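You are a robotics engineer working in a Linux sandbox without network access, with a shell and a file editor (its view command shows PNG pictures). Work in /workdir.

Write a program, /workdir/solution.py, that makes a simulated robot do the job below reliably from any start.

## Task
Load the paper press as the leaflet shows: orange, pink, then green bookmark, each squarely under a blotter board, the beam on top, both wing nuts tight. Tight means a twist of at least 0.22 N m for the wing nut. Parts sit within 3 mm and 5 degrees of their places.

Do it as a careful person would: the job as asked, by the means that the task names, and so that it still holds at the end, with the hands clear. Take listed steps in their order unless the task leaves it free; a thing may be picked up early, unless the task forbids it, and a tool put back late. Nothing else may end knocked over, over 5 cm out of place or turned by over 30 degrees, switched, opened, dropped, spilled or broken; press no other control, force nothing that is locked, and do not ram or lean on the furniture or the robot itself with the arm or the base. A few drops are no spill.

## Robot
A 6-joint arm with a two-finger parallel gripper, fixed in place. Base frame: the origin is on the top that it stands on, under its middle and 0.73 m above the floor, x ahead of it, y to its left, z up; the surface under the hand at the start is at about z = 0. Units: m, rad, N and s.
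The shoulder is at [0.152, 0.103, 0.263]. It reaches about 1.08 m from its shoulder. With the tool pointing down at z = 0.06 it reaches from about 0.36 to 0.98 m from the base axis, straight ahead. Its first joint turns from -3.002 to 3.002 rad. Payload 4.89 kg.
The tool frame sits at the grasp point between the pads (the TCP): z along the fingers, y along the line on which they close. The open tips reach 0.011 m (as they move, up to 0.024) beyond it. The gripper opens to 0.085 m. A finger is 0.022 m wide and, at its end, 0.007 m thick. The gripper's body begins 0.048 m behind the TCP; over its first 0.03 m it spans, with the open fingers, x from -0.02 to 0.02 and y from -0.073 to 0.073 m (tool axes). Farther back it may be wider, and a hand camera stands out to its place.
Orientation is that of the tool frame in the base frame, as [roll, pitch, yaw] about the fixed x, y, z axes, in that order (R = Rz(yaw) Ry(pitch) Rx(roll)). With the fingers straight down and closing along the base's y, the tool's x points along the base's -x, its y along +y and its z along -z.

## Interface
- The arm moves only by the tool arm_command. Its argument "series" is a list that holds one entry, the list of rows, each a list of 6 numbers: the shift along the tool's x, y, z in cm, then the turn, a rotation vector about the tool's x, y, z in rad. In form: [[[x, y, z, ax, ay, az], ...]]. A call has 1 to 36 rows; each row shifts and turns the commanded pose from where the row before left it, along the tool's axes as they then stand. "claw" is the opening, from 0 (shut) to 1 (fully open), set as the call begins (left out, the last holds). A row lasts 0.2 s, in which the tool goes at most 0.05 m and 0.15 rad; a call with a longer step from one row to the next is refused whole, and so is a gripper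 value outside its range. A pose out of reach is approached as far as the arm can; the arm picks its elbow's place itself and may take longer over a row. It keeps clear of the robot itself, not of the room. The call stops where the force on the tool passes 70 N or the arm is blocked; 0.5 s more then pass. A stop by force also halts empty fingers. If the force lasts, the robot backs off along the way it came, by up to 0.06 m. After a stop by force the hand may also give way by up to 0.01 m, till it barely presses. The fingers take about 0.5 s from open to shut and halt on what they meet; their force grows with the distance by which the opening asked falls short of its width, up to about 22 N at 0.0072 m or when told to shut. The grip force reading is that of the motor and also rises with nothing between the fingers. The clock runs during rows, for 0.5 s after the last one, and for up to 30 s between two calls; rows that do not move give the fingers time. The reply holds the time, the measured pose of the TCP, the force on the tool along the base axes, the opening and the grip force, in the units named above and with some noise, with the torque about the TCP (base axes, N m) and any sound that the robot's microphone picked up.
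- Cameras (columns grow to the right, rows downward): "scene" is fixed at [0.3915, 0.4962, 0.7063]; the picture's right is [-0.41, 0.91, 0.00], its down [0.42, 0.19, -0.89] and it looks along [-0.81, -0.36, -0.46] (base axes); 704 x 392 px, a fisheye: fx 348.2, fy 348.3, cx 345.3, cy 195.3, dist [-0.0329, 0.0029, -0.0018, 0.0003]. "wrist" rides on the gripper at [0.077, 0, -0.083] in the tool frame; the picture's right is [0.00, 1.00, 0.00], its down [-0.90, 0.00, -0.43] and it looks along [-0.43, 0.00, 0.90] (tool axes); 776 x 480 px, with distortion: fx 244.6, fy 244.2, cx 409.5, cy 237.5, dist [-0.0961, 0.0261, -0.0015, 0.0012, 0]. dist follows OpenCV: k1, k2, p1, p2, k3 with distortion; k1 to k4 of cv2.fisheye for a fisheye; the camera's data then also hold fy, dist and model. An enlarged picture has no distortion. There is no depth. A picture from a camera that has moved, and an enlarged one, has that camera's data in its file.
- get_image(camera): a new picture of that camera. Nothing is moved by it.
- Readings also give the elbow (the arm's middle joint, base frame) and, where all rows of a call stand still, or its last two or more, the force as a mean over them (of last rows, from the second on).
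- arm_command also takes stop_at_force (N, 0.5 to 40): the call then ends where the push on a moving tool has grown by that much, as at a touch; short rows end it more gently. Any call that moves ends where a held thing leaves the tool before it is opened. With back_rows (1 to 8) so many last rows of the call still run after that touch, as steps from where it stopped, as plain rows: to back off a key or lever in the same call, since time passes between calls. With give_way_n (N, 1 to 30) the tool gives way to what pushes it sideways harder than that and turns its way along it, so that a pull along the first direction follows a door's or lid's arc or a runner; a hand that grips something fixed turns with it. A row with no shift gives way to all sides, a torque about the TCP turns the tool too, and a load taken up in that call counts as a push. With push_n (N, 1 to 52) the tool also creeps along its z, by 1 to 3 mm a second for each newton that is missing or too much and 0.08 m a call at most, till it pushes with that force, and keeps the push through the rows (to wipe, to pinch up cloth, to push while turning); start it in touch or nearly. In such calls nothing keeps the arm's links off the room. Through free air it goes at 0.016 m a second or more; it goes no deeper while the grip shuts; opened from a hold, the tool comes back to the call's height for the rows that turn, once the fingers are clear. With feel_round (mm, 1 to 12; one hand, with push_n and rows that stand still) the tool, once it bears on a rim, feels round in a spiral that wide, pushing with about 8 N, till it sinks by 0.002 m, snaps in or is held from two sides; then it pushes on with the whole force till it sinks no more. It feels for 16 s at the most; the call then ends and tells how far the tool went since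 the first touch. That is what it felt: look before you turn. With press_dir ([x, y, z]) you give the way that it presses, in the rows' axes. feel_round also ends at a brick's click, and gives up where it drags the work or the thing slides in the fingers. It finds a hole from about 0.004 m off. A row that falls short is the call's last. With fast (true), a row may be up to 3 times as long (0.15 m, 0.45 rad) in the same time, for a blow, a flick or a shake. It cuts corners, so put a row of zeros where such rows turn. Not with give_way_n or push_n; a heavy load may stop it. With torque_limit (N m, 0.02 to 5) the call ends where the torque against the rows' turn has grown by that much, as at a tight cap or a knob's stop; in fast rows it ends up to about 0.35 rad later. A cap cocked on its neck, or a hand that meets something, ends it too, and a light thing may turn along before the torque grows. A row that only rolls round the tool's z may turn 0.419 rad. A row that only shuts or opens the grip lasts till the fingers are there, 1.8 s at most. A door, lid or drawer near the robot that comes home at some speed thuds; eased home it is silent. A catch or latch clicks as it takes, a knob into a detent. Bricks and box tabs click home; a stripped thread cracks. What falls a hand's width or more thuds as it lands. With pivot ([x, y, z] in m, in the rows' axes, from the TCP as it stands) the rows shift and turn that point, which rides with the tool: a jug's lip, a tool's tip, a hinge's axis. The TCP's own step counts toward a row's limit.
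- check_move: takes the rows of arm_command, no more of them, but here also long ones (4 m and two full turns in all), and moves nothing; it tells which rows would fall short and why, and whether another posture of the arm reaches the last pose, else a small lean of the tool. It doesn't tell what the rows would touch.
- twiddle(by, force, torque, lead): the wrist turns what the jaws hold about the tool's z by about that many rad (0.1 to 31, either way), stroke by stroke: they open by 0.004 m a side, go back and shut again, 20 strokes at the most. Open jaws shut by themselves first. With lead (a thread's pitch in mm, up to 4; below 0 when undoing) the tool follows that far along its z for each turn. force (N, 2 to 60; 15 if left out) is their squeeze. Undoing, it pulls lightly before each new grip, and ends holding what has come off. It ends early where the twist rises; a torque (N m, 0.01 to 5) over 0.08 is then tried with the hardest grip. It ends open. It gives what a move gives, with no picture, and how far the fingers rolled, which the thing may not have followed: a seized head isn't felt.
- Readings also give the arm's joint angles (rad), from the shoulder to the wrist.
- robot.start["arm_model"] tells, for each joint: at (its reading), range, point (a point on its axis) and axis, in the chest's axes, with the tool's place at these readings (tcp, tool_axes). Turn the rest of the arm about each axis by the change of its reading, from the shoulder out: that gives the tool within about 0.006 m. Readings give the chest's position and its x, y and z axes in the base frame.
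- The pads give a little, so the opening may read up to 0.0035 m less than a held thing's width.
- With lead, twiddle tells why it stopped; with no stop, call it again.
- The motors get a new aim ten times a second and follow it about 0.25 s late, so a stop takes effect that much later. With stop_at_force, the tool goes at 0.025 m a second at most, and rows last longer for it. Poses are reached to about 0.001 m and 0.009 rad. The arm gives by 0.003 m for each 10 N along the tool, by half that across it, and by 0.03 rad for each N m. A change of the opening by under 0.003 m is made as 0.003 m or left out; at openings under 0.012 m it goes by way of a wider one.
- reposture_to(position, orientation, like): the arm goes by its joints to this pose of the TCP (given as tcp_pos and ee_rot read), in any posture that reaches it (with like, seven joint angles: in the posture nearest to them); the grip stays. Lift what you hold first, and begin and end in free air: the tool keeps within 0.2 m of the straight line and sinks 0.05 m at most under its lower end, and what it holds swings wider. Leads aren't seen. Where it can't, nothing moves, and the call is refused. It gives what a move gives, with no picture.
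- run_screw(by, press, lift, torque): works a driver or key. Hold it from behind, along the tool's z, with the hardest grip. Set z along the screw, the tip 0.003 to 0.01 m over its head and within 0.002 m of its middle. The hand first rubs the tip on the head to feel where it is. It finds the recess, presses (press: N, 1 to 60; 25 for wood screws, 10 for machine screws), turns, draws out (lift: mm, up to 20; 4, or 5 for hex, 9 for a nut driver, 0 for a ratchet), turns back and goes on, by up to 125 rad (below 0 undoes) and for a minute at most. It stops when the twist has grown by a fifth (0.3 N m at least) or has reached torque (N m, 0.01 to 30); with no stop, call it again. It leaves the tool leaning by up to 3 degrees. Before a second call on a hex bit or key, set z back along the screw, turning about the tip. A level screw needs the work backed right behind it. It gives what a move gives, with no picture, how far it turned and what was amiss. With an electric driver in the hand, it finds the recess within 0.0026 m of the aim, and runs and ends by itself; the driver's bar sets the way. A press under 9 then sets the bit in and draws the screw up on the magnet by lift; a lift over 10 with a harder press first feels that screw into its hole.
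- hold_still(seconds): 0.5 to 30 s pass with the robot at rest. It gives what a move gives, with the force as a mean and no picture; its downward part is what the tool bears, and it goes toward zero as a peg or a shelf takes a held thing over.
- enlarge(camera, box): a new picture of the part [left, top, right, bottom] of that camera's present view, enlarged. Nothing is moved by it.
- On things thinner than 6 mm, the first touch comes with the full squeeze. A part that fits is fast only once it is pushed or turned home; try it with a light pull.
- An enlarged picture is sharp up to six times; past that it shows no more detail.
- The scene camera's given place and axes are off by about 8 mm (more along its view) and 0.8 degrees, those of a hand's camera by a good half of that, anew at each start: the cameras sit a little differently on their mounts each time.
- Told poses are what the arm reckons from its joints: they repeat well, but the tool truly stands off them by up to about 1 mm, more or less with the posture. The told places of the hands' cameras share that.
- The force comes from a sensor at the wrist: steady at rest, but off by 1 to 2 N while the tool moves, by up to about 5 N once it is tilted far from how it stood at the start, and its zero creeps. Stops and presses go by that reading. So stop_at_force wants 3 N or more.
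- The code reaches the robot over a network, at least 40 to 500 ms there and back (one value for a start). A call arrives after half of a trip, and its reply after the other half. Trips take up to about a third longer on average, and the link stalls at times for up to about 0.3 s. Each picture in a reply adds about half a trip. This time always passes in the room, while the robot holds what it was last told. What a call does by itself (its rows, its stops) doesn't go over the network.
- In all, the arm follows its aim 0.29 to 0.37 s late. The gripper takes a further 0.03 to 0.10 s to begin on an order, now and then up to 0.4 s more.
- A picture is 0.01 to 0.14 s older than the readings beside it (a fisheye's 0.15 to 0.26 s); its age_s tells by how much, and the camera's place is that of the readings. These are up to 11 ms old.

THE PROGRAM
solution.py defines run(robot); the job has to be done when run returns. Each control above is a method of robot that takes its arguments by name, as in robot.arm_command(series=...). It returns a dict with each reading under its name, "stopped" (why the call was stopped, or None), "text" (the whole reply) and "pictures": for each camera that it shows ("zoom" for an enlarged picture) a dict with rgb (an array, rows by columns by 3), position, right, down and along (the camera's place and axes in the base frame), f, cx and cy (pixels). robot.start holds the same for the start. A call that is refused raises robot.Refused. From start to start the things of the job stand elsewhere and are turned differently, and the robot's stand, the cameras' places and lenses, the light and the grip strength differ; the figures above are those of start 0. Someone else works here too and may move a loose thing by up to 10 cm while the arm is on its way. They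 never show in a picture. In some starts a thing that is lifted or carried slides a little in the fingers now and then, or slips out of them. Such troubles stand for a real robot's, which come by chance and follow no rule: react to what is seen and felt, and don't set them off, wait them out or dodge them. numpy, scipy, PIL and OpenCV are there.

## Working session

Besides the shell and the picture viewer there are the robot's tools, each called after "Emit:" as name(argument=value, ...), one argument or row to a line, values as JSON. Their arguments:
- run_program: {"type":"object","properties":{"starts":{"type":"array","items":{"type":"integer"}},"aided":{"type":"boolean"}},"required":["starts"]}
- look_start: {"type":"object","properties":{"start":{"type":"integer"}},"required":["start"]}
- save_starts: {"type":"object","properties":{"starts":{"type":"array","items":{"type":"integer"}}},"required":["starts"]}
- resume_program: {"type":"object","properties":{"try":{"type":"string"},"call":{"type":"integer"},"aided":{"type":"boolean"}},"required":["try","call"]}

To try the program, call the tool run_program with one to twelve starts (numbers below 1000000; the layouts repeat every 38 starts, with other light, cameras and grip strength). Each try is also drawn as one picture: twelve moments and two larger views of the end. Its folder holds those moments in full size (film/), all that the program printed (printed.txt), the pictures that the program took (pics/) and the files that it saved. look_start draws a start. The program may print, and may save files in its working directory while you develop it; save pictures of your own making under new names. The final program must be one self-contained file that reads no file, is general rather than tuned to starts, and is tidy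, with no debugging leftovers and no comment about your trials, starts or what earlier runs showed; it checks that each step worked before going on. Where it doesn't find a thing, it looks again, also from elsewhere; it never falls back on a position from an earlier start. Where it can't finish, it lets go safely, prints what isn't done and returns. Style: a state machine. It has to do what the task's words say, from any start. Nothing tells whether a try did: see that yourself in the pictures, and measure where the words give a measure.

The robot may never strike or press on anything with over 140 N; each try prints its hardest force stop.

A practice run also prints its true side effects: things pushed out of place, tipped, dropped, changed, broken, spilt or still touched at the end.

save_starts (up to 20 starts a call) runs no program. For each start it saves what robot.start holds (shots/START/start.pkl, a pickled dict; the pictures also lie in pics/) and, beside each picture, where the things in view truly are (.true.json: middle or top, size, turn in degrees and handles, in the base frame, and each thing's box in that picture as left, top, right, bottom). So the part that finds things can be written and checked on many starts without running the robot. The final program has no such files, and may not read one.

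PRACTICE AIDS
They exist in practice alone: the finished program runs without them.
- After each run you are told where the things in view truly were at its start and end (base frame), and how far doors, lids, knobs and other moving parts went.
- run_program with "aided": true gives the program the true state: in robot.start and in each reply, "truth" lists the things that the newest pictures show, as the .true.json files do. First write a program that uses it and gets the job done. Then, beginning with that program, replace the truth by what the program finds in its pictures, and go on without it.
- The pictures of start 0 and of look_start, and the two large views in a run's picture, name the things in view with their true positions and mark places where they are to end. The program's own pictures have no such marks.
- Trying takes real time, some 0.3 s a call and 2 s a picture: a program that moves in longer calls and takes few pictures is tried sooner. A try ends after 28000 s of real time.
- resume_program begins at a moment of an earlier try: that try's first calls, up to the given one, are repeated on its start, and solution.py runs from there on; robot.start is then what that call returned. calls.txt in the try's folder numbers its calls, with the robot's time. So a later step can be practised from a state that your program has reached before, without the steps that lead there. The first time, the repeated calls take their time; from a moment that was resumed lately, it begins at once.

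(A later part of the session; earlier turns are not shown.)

```bash
cd /workdir && sed -n 480,850p src/60_job.py
```

```text
        return all(clearance(apply(nudged(a, t * change_between(a, b)), points), self.press_boxes()) > 0.005
                   for a, b in zip(frames, frames[1:]) for t in np.linspace(0, 1, 15))

    def carry(self, goal):
        """Takes the held part to a pose: round the press and low, so that a slip does no harm; else over it."""
        arm, start = self.arm, self.arm.load
        ends = [apply(inverse(self.press), frame[:3, 3]) for frame in (start, goal)]
        past_stud = STUD_X + 0.012 + SIZE[self.kind][0] / 2
        corner = (np.clip(max(ends[0][0], ends[1][0], key=abs), -past_stud, past_stud),
                  max(ends[0][1], ends[1][1], key=lambda across: across * self.side_of(start)))
        low = max(self.seat(self.layers + 1, CARRY_LIFT)[2, 3], start[2, 3])
        high = self.press[2, 3] + STUD_TOP + 0.012 + SIZE[self.kind][2] + 0.12 * np.sin(tilt_of(start))
        for height, corners in ((low, [self.press @ pose((*corner, 0))]), (max(high, low), [])):
            frames = [shifted(frame, Z * (height - frame[2, 3])) for frame in (start, *corners, goal)]
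            way = [arm.within_reach(frame @ inverse(arm.held)) for frame in frames]
            if self.way_clear([tool @ arm.held for tool in way]) and arm.reaches(*way):
                break
        if not corners:
            arm.lift(height - start[2, 3])
        arm.move(*way, goal @ inverse(arm.held))

    def in_lane(self, side, height):
        """The place on that side of the press for a part whose top is that high."""
        place = self.press @ pose((0, LANE[side], 0))
        return shifted(place, Z * (height - place[2, 3]))

    def carry_part(self):
        self.carry(self.in_lane(self.side_of(self.part), self.seat(self.layers + 1, CARRY_LIFT)[2, 3]))
        if not self.reviewed and not self.press_is_unchanged():
            self.reviewed = True
            raise Setback("the press is not as it was left")
        self.measure_held()
        return self.lay_part

    def seated_tool(self, lift=0.0, offset=(0, 0, 0)):
        """The tool's pose with the held part that far over its seat."""
        return shifted(self.seat(self.layers + 1, lift), offset) @ inverse(self.arm.held)

    def align(self, lift, offset=(0, 0, 0), *by_way_of):
        """Brings the held part that far over its seat, and again if it sits otherwise in the fingers."""
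        for _ in range(3):
            self.arm.move(*by_way_of, self.seated_tool(lift, offset), tolerance=0.0006)
            by_way_of = ()
            if self.measure_held() < 0.0007:
                return

    def thread_part(self):
        """Gets the holes of the held part over the studs."""
        arm, over_studs = self.arm, STUD_TOP - stack_height(self.layers)
        for offset in PROBES:
            above = self.seated_tool(over_studs + 0.012)
            self.align(over_studs + 0.004, offset, shifted(arm.tool, Z * max(above[2, 3] - arm.tool[2, 3], 0)), above)
            entered = self.seated_tool(over_studs - 0.006, offset)
            if any(not arm.feel(entered, force, 0.002) for force in (3.5, 4.5)) and self.measure_held() < 0.002:
                return
        raise Setback(f"the {NAMES[self.kind]} caught on a stud")

    def lay_part(self):
        arm, kind = self.arm, self.kind
        if kind in BOOKMARKS:
            self.align(0.008, (0, 0, 0), self.seated_tool(CARRY_LIFT))
        else:
            self.thread_part()
        seated = self.seated_tool()
        for force in (4, 6, 8, 10):
            arm.feel(shifted(seated, -0.002 * Z), force)
            if arm.tool[2, 3] - seated[2, 3] < (0.006 if kind in BOOKMARKS else 0.003):
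                break
        arm.let_go(SIZE[kind][1] + 0.014)
        return self.check_layer

    def check_layer(self):
        self.reviewed = False
        view = self.check_press()
        if not self.is_seated(view, self.layers + 1, 0.002 if self.kind in BOOKMARKS else 0.003, not self.dropped):
            self.lead = likeliest_place(view, self.kind, self.seat(self.layers + 1))
            raise Setback(f"the {NAMES[self.kind]} does not lie in its place")
        return self.count_layer

    def count_layer(self):
        self.layers += 1
        self.lead, self.bad_grips = None, []
        return self.choose

    def put_back(self):
        """Sets the held part down where it came from, or beside the press if it came from on top of it."""
        arm, place = self.arm, self.origin @ self.arm.held
        if place[2, 3] > 0.03 or tilt_of(place) > 0.15:
            place = self.in_lane(1, SIZE[self.kind][2])
        if apart(arm.load, place) > 0.01:
            self.carry(shifted(place, 0.02 * Z))
        arm.feel(shifted(place, -0.002 * Z) @ inverse(arm.held), 4)
        arm.let_go(SIZE[self.kind][1] + 0.014)
        self.lead = place
        return self.review_stack

    def review_stack(self):
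        """With nothing else on the press, makes sure that the last layer is still in its place."""
        view = self.check_press()
        if self.layers and not self.is_seated(view, self.layers, 0.0025):
            self.layers -= 1
            self.lead, self.reviewed = likeliest_place(view, self.kind, self.seat(self.layers + 1)), False
        return self.choose

    # ---- states for the nuts

    def find_nut(self):
        leads = [] if self.lead is None else [self.lead]
        self.lead = None
        known = [apply(nut, NUT_MIDDLE) for nut in leads + self.standing] + self.brass
        seen = (place for index in range(len(LOOKOUTS)) for place in self.brass_seen(index))
        tried = []
        for place in filter(self.is_wanted, itertools.chain(known, seen)):
            if any(np.linalg.norm(place - other) < 0.015 for other in tried):
                continue
            tried.append(place)
            self.nut = self.inspect_nut(place)
            self.forget_nut(place)
            if self.nut is None:
                continue
            self.forget_nut(apply(self.nut, NUT_MIDDLE))
            self.brass.append(apply(self.nut, NUT_MIDDLE))
            if self.stacked or not is_upright(self.nut) or self.floor_at(self.nut[:3, 3]):
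                return self.take_nut
            self.standing.append(self.nut)
            return self.choose
        raise Setback("a wing nut was not found")

    def take_nut(self):
        arm = self.arm
        grips = nut_grips(self.nut, self.obstacles(self.nut)) if len(self.bad_grips) < GRIP_TRIES["nut"] else ()
        self.grip = grip = arm.first_in_reach((g for g in grips if self.is_untried(g.tool)), lambda g: g.tool)
        self.lead, self.putting_down = self.nut, False
        if grip is None:
            return self.drag_nut
        self.bad_grips.append(grip.tool)
        arm.come_to(grip.tool, grip.opening, 0.022)
        if arm.feel(shifted(grip.tool, -0.003 * Z * grip.grazes), 4) and not arm.is_at(grip.tool, 0.003):
            raise Setback("the fingers came down on something at a wing nut")
        if grip.grazes:     # the fingertips swing down as they shut
            arm.command([(0, 0, finger_reach(grip.opening) - finger_reach(grip.span), 0, 0, 0)])
        arm.grip(grip.span - 0.005 if grip.by_tips else 0.008)
        if not arm.holds or (grip.by_tips and abs(arm.opening - grip.span + 0.0005) > 0.0025):
            raise Setback("the fingers did not get a wing nut")
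        arm.held = inverse(arm.tool) @ self.nut
        self.forget_nut(apply(self.nut, NUT_MIDDLE))
        if arm.feel(arm.tool @ pose((0, 0, -0.02)), 5 + max(arm.force[2], 0), 0.005):
            arm.let_go(grip.opening)
            raise Setback("a wing nut is caught and cannot be lifted")
        self.bad_grips.pop()
        self.lead = None
        ready = self.stacked and grip.fits_stud
        arm.rise(0.02, opening=0 if ready else None)
        return self.start_nut if ready else self.park_nut

    def drag_nut(self):
        """Draws a nut that cannot be gripped where it lies into more room."""
        arm, self.bad_grips = self.arm, []
        drag = arm.first_in_reach(nut_drags(self.nut, self.obstacles(self.nut)), lambda drag: drag[0])
        if drag is None:
            raise Setback("there is no room to get at a wing nut")
        tool, end = drag
        arm.come_to(tool, 0, 0.02)
        if not arm.feel(tool @ pose((0, 0, 0.005)), 3.5):
            raise Setback("the fingertips did not meet a wing nut")
        arm.draw(shifted(arm.tool, (end - tool)[:3, 3]))
        self.forget_nut(apply(self.nut, NUT_MIDDLE))
        self.lead = shifted(self.nut, (end - tool)[:3, 3])
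        return self.find_nut

    def parking_poses(self):
        """Tool poses that set the held nut down in the open, upright or ready to be stood up."""
        if self.grip.stands_it:
            turns = [pointing_down(np.pi / 2 + aside, self.grip.parking_lean) for aside in (0, 0.35, -0.35, 0.7, -0.7)]
        else:
            wings = self.nut[:3, 1 if self.grip.upright else 2]
            turns = [turn(Z * (heading - np.arctan2(wings[1], wings[0]))) @ self.grip.tool[:3, :3]
                     for heading in (np.pi / 2, np.pi, 0)]
        for axes, place in itertools.product(turns, PARKING):
            nut = pose(rotation=axes) @ self.arm.held
            tool = pose((*place - apply(nut, NUT_MIDDLE)[:2], -apply(nut, NUT_POINTS)[:, 2].min()), axes)
            others = [nut_box(other) for other in self.brass]
            if (abs(self.arm.roll_at(tool)) < 2.9 and clearance([(*place, 0)], others) > 0.045
                    and clearance(apply(tool, hand_points(0.06)), others + self.rests + self.press_boxes()) > 0.008):
                yield tool

    def park_nut(self):
        arm = self.arm
        for tool in self.parking_poses():
            way = arm.upright_over(arm.tool), arm.upright_over(tool), shifted(tool, 0.05 * Z), shifted(tool, 0.012 * Z)
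            if arm.reaches(*way, tool):
                break
        else:
            raise Setback("there is no room to set a wing nut down")
        arm.travel(way[0], step=0.035)
        arm.move(*way[1:], step=0.025)
        arm.feel(shifted(tool, -0.004 * Z), 3.5, 0.002)
        self.lead = arm.load
        self.brass.append(apply(self.lead, NUT_MIDDLE))
        arm.let_go(arm.opening + 0.016)
        arm.rise(0.05)
        self.overviews = []
        return self.check_nuts if self.stacked and self.putting_down else self.find_nut

    def measure_held_nut(self):
        """Finds how the nut sits in the fingers; tells whether it hangs straight enough for a stud."""
        view = self.arm.zoom(apply(self.arm.load, box_corners((-0.028, -0.015, -0.003), (0.028, 0.015, 0.025))))
        view.hidden[:] = 0
        guess = view.tool @ self.arm.held
        close = NutView(view, apply(guess, NUT_MIDDLE))
        fit = fit_nut([close], [guess], (0.003, 0.003, 0, 0.2, 0, 0.02)) if close.valid else None
        if fit is None:
            return False
        slide = apply(fit.frame, NUT_MIDDLE) - apply(guess, NUT_MIDDLE)
        self.arm.held = inverse(view.tool) @ shifted(guess, slide)
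        return np.linalg.norm(slide) < 0.003 and tilt_of(fit.frame) < 0.08

    def start_nut(self):
        """Sets the held nut on the free stud and works it down to where the thread begins."""
        arm, stud = self.arm, apply(self.press, STUDS[self.stud])
        axes = pointing_down(yaw_of(self.press) + 1.0)
        for offset in PROBES[1:]:
            arm.travel(pose(stud + 0.012 * Z - axes @ arm.held[:3, 3], axes), step=0.03)
            if not self.measure_held_nut():
                raise Setback("the wing nut hangs askew in the fingers")
            on_top = pose(stud + offset - axes @ arm.held[:3, 3], axes)
            arm.move(shifted(on_top, 0.003 * Z), step=0.01, tolerance=0.0006)
            if not arm.feel(shifted(on_top, -(LEAD_IN + 0.004) * Z), 4, 0.002):
                arm.lift(0.02, 4)
                raise Setback("the wing nut did not meet its stud")
            for _ in range(5):
                if on_top[2, 3] - arm.tool[2, 3] > LEAD_IN - 0.002:
                    yaw = yaw_of(inverse(self.press) @ arm.load)
                    self.threaded[self.stud], arm.held = flat_pose(STUDS[self.stud] - LEAD_IN * Z, yaw), None
                    return self.screw_down
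                if not arm.roll_by(0.6, 0.1, push_n=5, torque_limit=0.15):
                    break
            arm.lift(0.012, 4)
        raise Setback("the wing nut did not go onto its stud")

    def reach_round(self, index, quarter):
        """Brings the open fingers round a nut on its stud, with the wrist wound back.  They close
        along the wings (quarter 1) or across them (quarter 0)."""
        arm, nut = self.arm, self.press @ self.threaded[index]
        grips = [nut @ pose(Z * NUT_GRIP_HEIGHT, pointing_down((quarter + half) * np.pi / 2)) for half in (0, 2)]
        grip = min(grips, key=lambda grip: (arm.roll_at(grip) + ROLL_LIMIT) % (2 * np.pi))
        arm.grip(NUT_SPAN + 0.011)
        if apart(arm.tool, grip) < 0.006 and arm.tool[2, 3] < grip[2, 3] + 0.004:
            arm.roll_by(arm.roll_at(grip) - arm.roll)
            arm.move(grip, tolerance=0.001)
            return
        arm.move(shifted(arm.tool, Z * max(grip[2, 3] + 0.035 - arm.tool[2, 3], 0)), shifted(grip, 0.035 * Z))
        arm.move(shifted(grip, 0.018 * Z), tolerance=0.001)
        if arm.feel(grip):
            raise Setback("the fingers came down on a wing nut")

    def turn_nut(self, index, most, step, play=0.0, **options):
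        """Turns the hand, and with it the nut, by up to an angle; tells whether the twist stopped it."""
        arm, before = self.arm, self.arm.roll
        arm.roll_by(min(most, ROLL_LIMIT - before), step, **options)
        if arm.stopped and "torque" not in arm.stopped:
            raise Setback(arm.stopped.split(";")[0])
        turned = arm.roll - before - play
        self.threaded[index] = self.threaded[index] @ flat_pose(-Z * PITCH * turned / (2 * np.pi), -turned)
        return bool(arm.stopped)

    def screw_down(self):
        """Gives a nut half a turn, and so on until it is about down on the beam."""
        arm, index = self.arm, self.stud
        self.reach_round(index, 1)
        free = arm.force
        arm.grip(0)
        if not arm.holds or abs(arm.opening - NUT_SPAN) > 0.0025:
            raise Setback("the fingers did not get the wing nut on its stud")
        options = {"push_n": 4} if self.threaded[index][2, 3] > STUD_TOP - LEAD_IN - 0.001 else {}
        resisted = self.turn_nut(index, np.pi, 0.3, torque_limit=0.25, **options)
        self.press = shifted(self.press, 0.00007 * (arm.force - free) * (1, 1, 0))     # the stud pulls toward its axis
        return self.screw_down if self.stud == index and not resisted else self.check_nuts

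    def leave_nut(self):
        self.arm.grip(NUT_SPAN + 0.014)
        self.arm.rise(0.04)

    def check_nuts(self):
        """Looks whether the nuts are on their studs, how far down they are and how they are turned."""
        self.leave_nut()
        self.threaded = [self.nut_on_stud(index) for index in range(len(STUDS))]
        before, any_seen = self.press, any(nut is not None for nut in self.threaded)
        self.check_press(any_seen)
        if not any_seen and apart(before, self.press) > 0.002:
            return self.check_nuts
        for nut in self.threaded:
            if nut is None or gap_under(nut) > 0.0012:
                self.tight = 0
            else:
                nut[2, 3] = stack_height(len(STACK))
        return self.choose

    def tighten(self):
        """Pushes the wings round with the half-open fingers, which takes no friction."""
        index, torque = TIGHTENING[self.tight]
        self.reach_round(index, 0)
        self.arm.grip(FORK_OPENING)
        if self.arm.opening > FORK_OPENING + 0.003:
            raise Setback("the fingers did not get round the wing nut on its stud")
        if self.turn_nut(index, np.pi + FORK_PLAY, 0.06, FORK_PLAY, torque_limit=torque):
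            self.tight += 1
        elif gap_under(self.threaded[index]) < -0.003:
            raise Setback("a wing nut does not get tight")
        return self.tighten if self.tight < len(TIGHTENING) else self.check_nuts

    # ---- ending, and setbacks

    def finish(self):
        self.arm.visit(self.press @ pose((0, 0.05, 0.22), pointing_down(0)))
        print("The press is loaded and both wing nuts are tight.")

    def release(self):
        """Lowers what the hand holds until it rests, lets go and rises."""
        arm = self.arm
        carrying, arm.held = arm.held is not None, None
        if carrying:
            arm.feel(shifted(arm.tool, -Z * (arm.tool[2, 3] - 0.015)), 4)
        arm.grip(min(max(arm.opening, 0.04) + 0.012, FULL_OPENING))
        arm.go(shifted(arm.tool, 0.04 * Z), step=0.02)

    def recover(self):
        """Gets the hand free after a setback, and names the state that looks at what has happened."""
        arm = self.arm
        self.overviews = []
        if arm.held is not None and not self.putting_down:
            self.putting_down = True
            return self.put_back if self.nut is None else self.park_nut
        lost, arm.lost = arm.lost if arm.held is None else arm.load, None
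        self.release()
        if lost is not None:
            height = self.floor_at(lost[:3, 3]) + (0.012 if self.nut is None else 0)
            self.lead, self.dropped = flat_pose((*lost[:2, 3], height), yaw_of(lost)), True
            if self.nut is None and apart(lost, self.press) < 0.02:
                return self.check_layer
        return self.check_nuts if self.stacked else self.choose

    def give_up(self):
        undone = [f"lay the {NAMES[kind]}" for kind in STACK[self.layers:]]
        undone += ["put a wing nut on its stud" for nut in self.threaded if nut is None]
        print("Not done:", ", ".join(undone + ["tighten the wing nuts"]))
        with contextlib.suppress(Setback, self.arm.robot.Refused):
            self.release()


def run(robot):
    job = Job(robot)
    state, best = job.choose, job.progress
    while state:
        try:
            state = state()
        except (Setback, robot.Refused, ValueError) as setback:
            print("Setback:", setback)
            state = job.recover
        job.idle = 0 if job.progress > best else job.idle + 1
        best = max(best, job.progress)
        if job.idle > PATIENCE and state:
            state, job.idle = job.give_up, 0
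```

```bash
cd /workdir && cat src/40_arm.py src/50_plan.py
```

```text
# ---------------------------------------------------------------- the arm

class Setback(Exception):
    """A step did not work out; the state machine decides what follows."""


def heading_and_swing(frame):
    """Splits a tool pose into the heading of its x and its lean away from straight down."""
    heading = np.arctan2(frame[1, 0] + frame[0, 1], frame[0, 0] - frame[1, 1])
    return heading, rotvec_of(pointing_down(heading).T @ frame[:3, :3])


class Arm:
    """Moves the tool, works the gripper and takes pictures with the hand camera."""

    def __init__(self, robot):
        self.robot, self.camera = robot, Camera()
        self.note(robot.start)
        self.aim = self.tool
        self.held = None        # the pose of a carried thing in the tool frame
        self.lost = None        # where a thing was when it last slipped
        model = robot.start["arm_model"]
        self.post = np.array(model["point"][0][:2])
        self.shoulder_height = robot.start["chest position"][2]
        self.side_offset = np.dot(model["axis"][1], np.subtract(model["tcp"], model["point"][0]))
        self.roll_zero = 0.0
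        self.roll_zero = self.roll - self.roll_at(self.tool)
        self.first_view = self.view_of(robot.start)

    def note(self, reply):
        roll, pitch, yaw = reply["ee_rot"]
        self.tool = pose(reply["tcp_pos"], turn(Z * yaw) @ turn(Y * pitch) @ turn(X * roll))
        self.opening, self.squeeze = reply["gripper_width"], reply["grip_force"]
        self.force, self.torque = np.array(reply["ft_force"]), np.array(reply["wrist_torque"])
        self.roll, self.stopped, self.text = reply["joint angles"][-1], reply["stopped"], reply["text"]

    @property
    def holds(self):
        return self.squeeze > 3 and self.opening > 0.002

    @property
    def load(self):
        return self.tool @ self.held

    def roll_at(self, frame):
        """About where the last joint stands with the tool at this pose."""
        wrist = apply(frame, (0, 0, -WRIST_BACK))[:2] - self.post
        bearing = np.arctan2(wrist[1], wrist[0]) - np.arcsin(min(self.side_offset / np.linalg.norm(wrist), 1))
        return wrap(bearing - heading_and_swing(frame)[0] + self.roll_zero)

    def rows(self, start, target, step=0.045, turn_step=0.14):
        """Rows along a straight line; the tool turns the way round that its last joint allows."""
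        (heading, swing), (last_heading, last_swing) = heading_and_swing(start), heading_and_swing(target)
        unrolled = self.roll_at(start) - self.roll_at(target)
        spin = unrolled + wrap(last_heading - heading - unrolled)
        shift = target[:3, 3] - start[:3, 3]
        count = int(np.ceil(max(np.linalg.norm(shift) / step,
                                (abs(spin) + np.linalg.norm(last_swing - swing)) / turn_step, 1)))
        frames = [pose(start[:3, 3] + t * shift,
                       pointing_down(heading + t * spin) @ turn(swing + t * (last_swing - swing)))
                  for t in np.linspace(0, 1, count + 1)]
        return [change_between(a, b) for a, b in zip(frames, frames[1:])]

    def path(self, targets, *limits):
        return [row for a, b in zip((self.aim, *targets), targets) for row in self.rows(a, b, *limits)]

    @staticmethod
    def series(rows):
        return [np.round(np.multiply(rows, (100, 100, 100, 1, 1, 1)), 6).tolist()]

    def command(self, rows, opening=None, **options):
        """Runs rows (in m and rad); tells whether they ran to their end."""
        if opening is not None:
            options["claw"] = float(np.clip(opening / FULL_OPENING, 0, 1))
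        for first in range(0, len(rows), 36):
            part = rows[first:first + 36]
            self.note(self.robot.arm_command(series=self.series(part), **options))
            for row in part:
                self.aim = nudged(self.aim, row)
            # The joints settle in small steps, so small errors are only partly believed.
            shift, twist = np.split(change_between(self.aim, self.tool), 2)
            self.aim = nudged(self.aim, [*shift * (0.7 if np.linalg.norm(shift) < 0.0015 else 1),
                                         *twist * (0.25 if np.linalg.norm(twist) < 0.014 else 1)])
            if self.held is not None and (not self.holds or "left the tool" in self.text):
                self.lost, self.held = self.load, None
                raise Setback("the held part slipped out of the fingers")
            if self.stopped or "out of reach" in self.text:
                return False
        return True

    def go(self, *targets, step=0.045, **options):
        return self.command(self.path(targets, step) + [STILL], **options)

    def reaches(self, *targets):
        """Whether the arm can go through these poses, asked without moving."""
        return "fall short" not in self.robot.check_move(series=self.series(self.path(targets, 0.2, 0.4)))["text"]

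    def is_at(self, target, tolerance):
        shift, twist = np.split(change_between(self.tool, target), 2)
        return np.linalg.norm(shift) < tolerance and np.linalg.norm(twist) < 0.007 + 3 * tolerance

    def move(self, *targets, tolerance=0.003, slack=0.004, **options):
        """Goes through free air and corrects until the last pose is met; it may end off it by slack."""
        for _ in range(4):
            if not self.go(*targets, **options):
                if self.stopped:
                    raise Setback(self.stopped.split(";")[0])
                break
            targets = targets[-1:]
            if self.is_at(targets[0], tolerance):
                return
        if not self.is_at(targets[-1], slack):
            raise Setback("a pose was not reached")

    def travel(self, target, **options):
        """Goes up, across above the studs, and down to a pose."""
        height = max(CLEAR_HEIGHT, min(self.tool[2, 3], target[2, 3]))
        over = [self.within_reach(shifted(frame, Z * (height - frame[2, 3])))
                for frame in (self.tool, target) if frame[2, 3] < height - 0.005]
        self.move(*over, target, **options)

    def upright_over(self, frame):
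        """A pose in reach, above the studs and pointing straight down, about over this one."""
        return self.within_reach(pose((*frame[:2, 3], CLEAR_HEIGHT), pointing_down(heading_and_swing(frame)[0])))

    def visit(self, target, opening=None):
        """Goes to a place to look from, or near it."""
        self.travel(self.within_reach(target), slack=0.12, opening=opening)

    def way_in(self, grip):
        """The poses by which the open hand comes to a grip: from above, then along its fingers."""
        near = grip @ pose((0, 0, -0.04))
        return self.within_reach(shifted(near, 0.06 * Z)), near

    def first_in_reach(self, grips, tool_of=lambda grip: grip):
        """The first of these grips that the arm can come to, or None."""
        refused = []
        for grip in grips:
            tool = tool_of(grip)
            wrist = apply(tool, (0, 0, -WRIST_BACK))
            if abs(self.roll_at(tool)) < 2.95 and not any(is_near(wrist, other, 0.015) for other in refused):
                if self.reaches(*self.way_in(tool), tool @ pose((0, 0, 0.001))):
                    return grip
                refused.append(wrist)
        return None

    def come_to(self, grip, opening, short):
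        """Goes most of the way to a grip."""
        above, near = self.way_in(grip)
        self.travel(above, opening=opening)
        self.move(near, grip @ pose((0, 0, -short)), step=0.03, tolerance=0.0008)

    def rise(self, height, **options):
        """Goes up through free air, as far as the arm can."""
        self.move(shifted(self.tool, height * Z), step=0.02, slack=height + 0.01, **options)

    def draw(self, target):
        """Slides what the fingertips rest on, pressing it lightly, and lifts them off."""
        self.command([STILL] * 2 + self.path([target], 0.002, 0.03) + [STILL], push_n=4)
        self.rise(0.03)

    def lift(self, height, force=9):
        """Raises a gripped thing gently, and no further if it is caught."""
        if self.feel(shifted(self.tool, height * Z), force + max(self.force[2], 0), 0.005):
            raise Setback("the part is caught and cannot be lifted")

    def swing_toward(self, place):
        """Turns the arm round its post, which keeps the elbow off the robot's own mast."""
        offset, way = self.tool[:3, 3] - (*self.post, 0), place - (*self.post, 0)
        angle = wrap(np.arctan2(way[1], way[0]) - np.arctan2(offset[1], offset[0]))
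        self.go(*[shifted(self.tool, turn(Z * part) @ offset - offset) for part in np.linspace(0, angle, 6)[1:]])

    def feel(self, target, force=5.0, step=0.004):
        """Goes slowly toward a pose; tells whether something was touched on the way."""
        self.go(target, step=step, stop_at_force=force)
        return bool(self.stopped)

    def roll_by(self, angle, step=0.4, **options):
        """Turns the tool about its own axis; tells whether it got all the way."""
        count = int(np.ceil(abs(angle) / step))
        return self.command([(0, 0, 0, 0, 0, angle / max(count, 1))] * count + [STILL], **options)

    def within_reach(self, frame):
        """The pose, moved aside where the wrist would be too far from the post, or too near to it or the mast."""
        wrist = apply(frame, (0, 0, -WRIST_BACK)) - (*self.post, self.shoulder_height)
        radius = np.linalg.norm(wrist[:2])
        farthest = 0.1 + np.sqrt(0.79 ** 2 - wrist[2] ** 2)
        frame = shifted(frame, unit(wrist * (1, 1, 0)) * (np.clip(radius, 0.295, farthest) - radius))
        x, y, _ = apply(frame, (0, 0, -WRIST_BACK))
        return shifted(frame, X * max(mast_limit(y) - x, 0))

    def grip(self, opening):
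        self.command([STILL] * 3, opening)

    def let_go(self, opening):
        self.held = None
        self.command([(0, 0, -0.0005, 0, 0, 0)])
        self.grip(opening)

    def view_of(self, reply):
        picture = reply["pictures"].get("zoom") or reply["pictures"]["wrist"]
        crept = self.camera.compare(picture["position"], self.tool)
        self.tool, self.aim = shifted(self.tool, crept), shifted(self.aim, crept)
        return View(picture, self.camera, self.tool, self.opening)

    def look(self):
        return self.view_of(self.robot.get_image(camera="wrist"))

    def zoom(self, points):
        """An enlarged picture that holds these points."""
        then = self.first_view
        pixels = then.project(apply(then.tool @ inverse(self.tool), points))
        limit = np.array(then.rgb.shape[1::-1]) - 1
        low, high = np.clip(pixels.min(0) - 4, 0, limit - 80), np.clip(pixels.max(0) + 4, 80, limit)
        spare = np.maximum(80 - (high - low), 0) / 2
        box = np.concatenate([np.maximum(low - spare, 0), np.minimum(high + spare, limit)])
        return self.view_of(self.robot.enlarge(camera="wrist", box=[int(v) for v in box]))


# ---------------------------------------------------------------- room for the hand

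CAMERA_BOX = ((0.03, -0.024, -0.125), (0.095, 0.024, -0.078))
WRIST_BOXES = [((-0.04, -0.04, -0.19), (0.04, 0.04, -0.15)), ((-0.055, -0.055, -0.29), (0.055, 0.055, -0.19))]
BACK_LIMIT = 0.455          # the leaflet slopes up from beyond this x
TIP_FLATS = np.array([(-0.0205, 0, 0.0155), (0.0205, 0, 0.0155)])       # where a nut's wings are widest
NUT_SPAN = 0.041
STANDING_LEAN = -1.2        # the tool's lean as it stands a nut on the table
FALLS_UPRIGHT = 0.4         # a nut let go at up to this tilt surely drops onto its hub


def box_surface(low, high, spacing):
    axes = [np.linspace(a, b, int(np.ceil((b - a) / spacing)) + 1) for a, b in zip(low, high)]
    points = np.stack(np.meshgrid(*axes), -1).reshape(-1, 3)
    return points[(np.isclose(points, low) | np.isclose(points, high)).any(1)]


@functools.lru_cache
def hand_points(opening):
    boxes = hand_boxes(opening) + [CAMERA_BOX] + WRIST_BOXES
    return np.vstack([box_surface(low, high, 0.004 if high[2] > 0 else 0.007 if high[2] > -0.07 else 0.02)
                      for low, high in boxes])


def clearance(points, boxes):
    """About the least distance from the points to the boxes (frame, low corner, high corner)."""
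    least = 1.0
    for frame, low, high in boxes:
        local = apply(inverse(frame), points)
        beyond = np.maximum(low - local, local - high).T
        least = min(least, np.maximum(np.maximum(beyond[0], beyond[1]), beyond[2]).min())
        if least < 0:
            break
    return least


def room_for(hand, grip, obstacles):
    """The least room that the hand has as it comes in to a pose."""
    room = clearance(apply(grip, hand), obstacles)
    return room if room < 0 else min(room, clearance(apply(grip @ pose((0, 0, -0.02)), hand), obstacles))


def box_under(frame, kind, margin=0.0):
    """A flat part with all that is under it."""
    low, high = part_box(kind)
    return frame, (low[0], low[1] - margin, -0.2), (high[0], high[1] + margin, 0)


def post_box(frame, x, y, radius, top):
    return frame, (x - radius, y - radius, -0.05), (x + radius, y + radius, top)


def nut_box(place):
    return pose(place), (-0.022, -0.022, -0.03), (0.022, 0.022, 0.013)


def leaflet_box(foot):
    return pose((foot, 0, 0), turn(Y * 0.55)), (0, -2, -0.1), (0.2, 2, 0.34)


def is_upright(nut):
    return tilt_of(nut) < 0.3


class NutGrip:
    """A way to take a nut: from wing tip to wing tip, or across the wings merely to move it."""

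    def __init__(self, nut, quarter, skew, lean, slide, depth, gap):
        self.by_tips, self.upright = quarter % 2 == 1, is_upright(nut)
        axes = pointing_down(yaw_of(nut) + quarter * np.pi / 2 + skew, lean)
        points = apply(nut, NUT_POINTS)
        across = points @ axes[:, 1]
        self.span = np.ptp(across)
        self.opening, reach = round(self.span + gap, 3), finger_reach(self.span)
        holds = apply(nut, TIP_FLATS if self.by_tips else [(0, 0, 0.008 if self.upright else 0.021)])
        middle = holds.mean(0)
        tool = pose(middle + axes @ (slide, across.min() + self.span / 2 - middle @ axes[:, 1], depth - reach), axes)
        lowest = apply(tool, [(x, 0, reach) for x in (-0.011, 0.011)])[:, 2].min()
        floor = max(points[:, 2].min(), -0.002)
        self.tool = shifted(tool, Z * max(floor + 0.001 - lowest, 0))
        self.grazes = holds[:, 2].min() < floor + 0.005       # then the fingertips feel for the floor
        self.held = inverse(self.tool) @ nut
        holds = apply(inverse(self.tool), holds)
        bite = reach + WING_T / 2 - holds[:, 2].max()
        self.holds = bite > 0.0015 and np.abs(holds[:, 0]).max() < 0.0105
        self.fits_stud = self.by_tips and self.upright and lean == 0
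        self.stands_it = self.by_tips and not self.upright and self.held[0, 2] > 0.3    # wings to the camera's side
        left_over = tilt_of(pose(rotation=pointing_down(0, STANDING_LEAN)) @ self.held)
        # A nut that lies too far over to be stood up in one go is first laid on its side.
        self.parking_lean = STANDING_LEAN + (np.pi / 2 - left_over) * (left_over > FALLS_UPRIGHT + 0.2)
        self.merit = 150 * min(bite, 0.008) + 100 * gap - 10 * abs(skew)
        if self.upright:
            self.merit += 4 * self.by_tips - 10 * abs(lean) - 100 * abs(slide)
        else:
            self.merit += (self.stands_it * np.clip(2.5 - 3 * (left_over - FALLS_UPRIGHT), 0.5, 2.5)
                           - 2 * abs(lean) - 60 * abs(slide - 0.003 * self.stands_it))


def nut_grips(nut, obstacles):
    """The grips on a nut that touch nothing else, the best first; room adds to a grip's merit."""
    choices = itertools.product(range(4), (0, 0.15, -0.15, 0.3, -0.3), (0, 0.2, -0.2, 0.35, -0.35, 0.55),
                                (0, -0.003, 0.003, -0.006, 0.006), (0.008, 0.004, 0), (0.008, 0.005))
    waiting = sorted((grip for grip in (NutGrip(nut, *choice) for choice in choices) if grip.holds),
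                     key=lambda grip: grip.merit)
    free = []
    while waiting or free:
        if free and (not waiting or free[-1].merit >= waiting[-1].merit):
            yield free.pop()
            continue
        grip = waiting.pop()
        room = room_for(hand_points(grip.opening), grip.tool, obstacles)
        if room > 0.0003:
            grip.merit -= 500 * max(0.004 - room, 0)
            free = sorted(free + [grip], key=lambda grip: grip.merit)


def nut_drags(nut, obstacles):
    """Tool poses with the shut fingertips on a nut, each with the pose at which it has been
    drawn into more room; the best first."""
    points, hand = apply(nut, NUT_POINTS), hand_points(0)
    room = min(clearance(points, obstacles), 0.002)
    top = (*apply(nut, (0, 0, HUB_H))[:2], apply(nut, NUT_PIECES[0])[:, 2].max())
    ways = [way for way in 0.035 * rays_at(np.arange(16) * np.pi / 8)
            if all(clearance(points + share * way, obstacles) > room - 0.002 for share in (0.3, 0.6, 1))]
    ways.sort(key=lambda way: 0.05 * np.linalg.norm(top + way - WORK_MIDDLE)
              - min(clearance(points + way, obstacles), 0.03))
    for way, lean, quarter in itertools.product(ways, (0, -0.25, 0.25, -0.5, 0.5), range(4)):
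        tool = pose(top, pointing_down(yaw_of(nut) + (quarter + 1) * np.pi / 2, lean)) @ pose((0, 0, -finger_reach(0)))
        if all(room_for(hand, end, obstacles) > 0.001 for end in (tool, shifted(tool, way))):
            yield tool, shifted(tool, way)
```

```bash
cd /workdir && ls runs | tail -30; cat dev/lg.sh; cat dev/trace.py; cat dev/sum.py; grep -n "STATE" runs/047_start176/log.txt | sed -n 1,200p | awk 'NR>30' | head -50
```

```text
044_start127
044_start129
044_start130
044_start133
044_start39
044_start49
044_start64
045_start123
046_start123
047_start152
047_start155
047_start158
047_start161
047_start164
047_start167
047_start170
047_start173
047_start176
047_start179
047_start182
047_start185
048_start152
048_start176
048_start179
049_start152
050_start176
051_start179
052_start155
052_start161
052_start170
#!/bin/bash
# lg.sh RUN from to [all] : log between two calls
awk -v a=$2 -v b=$3 -v all=$4 '{ if (match($0,/^ +#[0-9]+/)) { n=substr($0,RSTART,RLENGTH); gsub(/[ #]/,"",n); n+=0; isn=1 } else isn=0; if (n>=a && n<=b && (all!="" || !isn || $0 ~ /stopped|reach|heard|picture/)) print }' /workdir/runs/$1/log.txt | sed 's/the force on the tool changed by as much as was asked.*/FORCE/; s/; the commanded pose.*//; s/ mean force.*//; s/^ \+/ /' | cut -c1-200
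# ---- dev tracing (not part of the final program)
import pickle as _pk, time as _t, traceback as _tb
_LOG=open('log.txt','w'); _SHOTS=[]
np.set_printoptions(precision=2,suppress=True,linewidth=200)
def _log(*a): print(*a,file=_LOG,flush=True)
def _fr(f): return '(%.1f %.1f %.1f|%.1f %.1f %.1f)'%(*(f[:3,3]*1e3),*np.degrees(rotvec_of(f[:3,:3] if f[2,2]>-.2 else f[:3,:3]@np.diag([1.,-1,-1]))))
def _sh(v):
    if isinstance(v,np.ndarray) and v.shape==(4,4): return _fr(v)
    if isinstance(v,(float,np.floating)): return '%.4f'%v
    if isinstance(v,(list,tuple)): return '['+' '.join(_sh(x) for x in v[:6])+']'
    if isinstance(v,Fit): return 'Fit%s s%.2f seen%.2f %s'%(_fr(v.frame),v.score,v.seen,v.sides)
    if isinstance(v,np.ndarray) and v.shape==(3,): return str(np.round(v*1e3))
    if callable(v): return getattr(v,'__name__','fn')
    return str(v)[:60] if isinstance(v,(str,int,bool,np.ndarray,np.bool_,type(None))) else type(v).__name__
_note=Arm.note; _N=[0,0.]
def _note2(s,r):
    _note(s,r); _N[1]=r['time_s']
    extra=[l for l in r['text'].split('\n') if l.split(':')[0] not in ('time_s','tcp_pos','ee_rot','ft_force','wrist_torque','gripper_width','grip_force','joint angles','elbow','chest position','chest axes',"joints allow a turn about the tool's z of")]
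    _log('      #%d t%.1f %s w%.1f g%.1f F%s Tz%.3f q6 %.2f %s'%(_N[0],r['time_s'],_fr(s.tool),s.opening*1e3,s.squeeze,s.force,s.torque[2],s.roll,' / '.join(extra)))
Arm.note=_note2
_vo=Arm.view_of
def _vo2(s,r):
    v=_vo(s,r); p=r['pictures'].get('zoom') or r['pictures']['wrist']; v.index=len(_SHOTS)
    _SHOTS.append(dict(pic={**p,'rgb':cv2.imencode('.png',np.asarray(p['rgb']))[1]},tool=s.tool.copy(),w=s.opening,mount=s.camera.mount.copy(),cast=s.camera.cast.copy(),offset=s.camera.offset.copy(),truth=r.get('truth'),call=_N[0]))
    _log('      #%d picture %d'%(_N[0],v.index)); return v
Arm.view_of=_vo2
def _wrap(owner,name):
    f=getattr(owner,name) if not isinstance(owner,dict) else owner[name]
    def g(*a,**k):
        if not isinstance(owner,dict) and name not in _QUIET: _log('>',name,*[_sh(x) for x in a[1:]])
        t0=_t.process_time()
        try: r=f(*a,**k)
        except Setback as e: _log('  !',name,'SETBACK',e); raise
        except Exception: _log(_tb.format_exc()); raise
        x=''
        if name=='measure_held': x=_fr(a[0].arm.held)
        if name=='take_nut' and a[0].grip is not None: g_=a[0].grip; x='tips %s stands %s span %.4f %s'%(g_.by_tips,g_.stands_it,g_.span,_fr(g_.tool))
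        if name=='turn_nut': x=_fr(a[0].threaded[a[1]])
        if name=='check_press': x=_fr(a[0].press)
        _log('  <',name,_sh(r),x,'(%.1fs)'%(_t.process_time()-t0)); return r
    g.__name__=name
    if isinstance(owner,dict): owner[name]=g
    else: setattr(owner,name,g)
_QUIET=('way_clear','measure_held','check_press','press_is_unchanged','is_seated','is_outlined','brass_seen')
for _n,_f in list(vars(Job).items()):
    if callable(_f) and not _n.startswith('_') and _n not in ('seat','press_points','sightings','is_loose','grips_for','hover','overview','obstacles','stud','over_stud','press_boxes','fit_press','is_untried','is_wanted','choose','parking_poses','let_go','side_of','floor_at','forget_nut','brass_in','nut_views','in_lane','seated_tool'): _wrap(Job,_n)
for _n in ('find_parts','calibrate','find_nut','fit_nut','brass_spots'): _wrap(globals(),_n)
class _Count:
    def __init__(s,r): s._r=r; s.start=r.start; s.Refused=r.Refused
    def __getattr__(s,n):
        def f(**k): _N[0]+=1; return getattr(s._r,n)(**k)
        return f
def _freeze(o):
    if isinstance(o,(Job,Arm,Camera,View,NutGrip)):
        d={k:_freeze(v) for k,v in vars(o).items() if k not in ('robot','overviews','rgb','hidden') and not (k=='camera' and isinstance(o,View)) and not callable(v)}
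        return ('OBJ',type(o).__name__,d)
    return copy.deepcopy(o)
def _thaw(o):
    if isinstance(o,tuple) and len(o)==3 and isinstance(o[0],str) and o[0]=='OBJ':
        x=object.__new__(globals()[o[1]]); x.__dict__.update({k:_thaw(v) for k,v in o[2].items()}); return x
    return o
_STATES=[]; _RESUMES=globals().get('_RESUMES'); _RESUME=None; _JOB=[]
_init=Job.__init__
def _init2(s,robot):
    global _RESUME
    _JOB.append(s)
    if _RESUMES is None: return _init(s,robot)
    _st=robot.start; _p=np.array(_st['tcp_pos']) if 'tcp_pos' in _st else None
    if _p is None: _p=np.array(robot.hold_still(seconds=0.5)['tcp_pos'])
    _RESUME=min(_RESUMES,key=lambda S:np.linalg.norm(_thaw(S[2]).arm.tool[:3,3]-_p))
    class _NoArm:
        def __init__(s,r): pass
    A=globals()['Arm']; globals()['Arm']=_NoArm; _init(s,robot); globals()['Arm']=A
    s.__dict__.update(_thaw(_RESUME[2]).__dict__); a=s.arm; a.robot=robot; a.first_view.camera=a.camera; a.first_view.rgb=np.zeros((480,776,3)); _N[0]=_RESUME[0]
    first=getattr(s,_RESUME[1])
    def once():
        del s.choose; return first
    s.choose=once
Job.__init__=_init2
def _state(name):
    f=getattr(Job,name)
    def g(s):
        _STATES.append((_N[0],name,_freeze(s))); _log('== STATE',name,'at call',_N[0]); return f(s)
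    g.__name__=name; setattr(Job,name,g)
for _n in list(vars(Job)):
    if _n.split('_')[0] in ('find','take','lay','park','start','finish','recover','drag','carry_part','review','screw','tighten','put','slide','topple','draw','recount') and _n!='put_fingertips' or _n in ('check_layer','carry_part','check_nuts'): _state(_n)
_run=run
def run(robot):
    try: _run(_Count(robot))
    except Exception: _log(_tb.format_exc()); print(_tb.format_exc()[-500:])
    finally:
        _pk.dump(_SHOTS,open('shots.pkl','wb')); _pk.dump(_STATES,open('states.pkl','wb'))
def _reaches(s,*targets):
    t=s.robot.check_move(series=s.series(s.path(targets,0.2,0.4)))['text']; ok='fall short' not in t
    if not ok: _log('   unreachable',_fr(targets[-1]),t.replace('\n',' ')[:200])
    return ok
Arm.reaches=_reaches
"""sum.py RUN : states and setbacks of each start of a run"""
import sys,glob,re
for d in sorted(glob.glob('/workdir/runs/%s_*'%sys.argv[1])):
    try: L=open(d+'/log.txt').read().split('\n')
    except: print(d,'no log'); continue
    out=[];last=None
    for i,l in enumerate(L):
        m=re.match(r'== STATE (\w+) at call (\d+)',l)
        if m:
            n=m[1]
            if n=='recover': out.append('\n   !! %s: %s ->'%(m[2],re.sub(r'.*SETBACK ','',L[i-1])[:70]))
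            elif n!=last and (len(sys.argv)>2 or n.split('_')[0] in ('find','drag','park','review','finish','put','start','slide','topple','draw','recount')): out.append('%s:%s'%(n.replace('find_','f'),m[2]))
            last=n
        if l.startswith('DROP'): out.append('\n '+l)
        if 'heard' in l: out.append('[%s@%s]'%(re.search(r'heard: (\w+)',l)[1],l.split()[0]))
        if 'Traceback' in l: out.append('TRACEBACK')
    print(d.split('/')[-1],' '.join(out))
294:== STATE take_part at call 130
368:== STATE carry_part at call 137
380:== STATE lay_part at call 141
391:== STATE check_layer at call 146
399:== STATE find_part at call 148
411:== STATE take_part at call 154
493:== STATE carry_part at call 161
505:== STATE lay_part at call 165
521:== STATE check_layer at call 172
529:== STATE find_part at call 174
539:== STATE take_part at call 178
616:== STATE carry_part at call 188
623:== STATE recover at call 190
630:== STATE find_part at call 192
645:== STATE take_part at call 201
679:== STATE carry_part at call 208
691:== STATE lay_part at call 212
705:== STATE check_layer at call 220
713:== STATE find_part at call 222
725:== STATE take_part at call 228
805:== STATE recover at call 234
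812:== STATE find_part at call 236
821:== STATE take_part at call 240
904:== STATE carry_part at call 248
916:== STATE lay_part at call 252
932:== STATE check_layer at call 259
940:== STATE find_part at call 261
952:== STATE take_part at call 267
1026:== STATE carry_part at call 274
1038:== STATE lay_part at call 278
1050:== STATE check_layer at call 284
1058:== STATE find_part at call 286
1068:== STATE take_part at call 290
1150:== STATE carry_part at call 297
1162:== STATE lay_part at call 301
1181:== STATE check_layer at call 311
1189:== STATE find_part at call 313
1199:== STATE take_part at call 317
1281:== STATE carry_part at call 324
1293:== STATE lay_part at call 328
1315:== STATE check_layer at call 340
1323:== STATE find_nut at call 342
1335:== STATE take_nut at call 348
1345:== STATE start_nut at call 356
1355:== STATE screw_down at call 360
1368:== STATE screw_down at call 366
1380:== STATE screw_down at call 371
1392:== STATE screw_down at call 376
1404:== STATE screw_down at call 381
1416:== STATE screw_down at call 386
```

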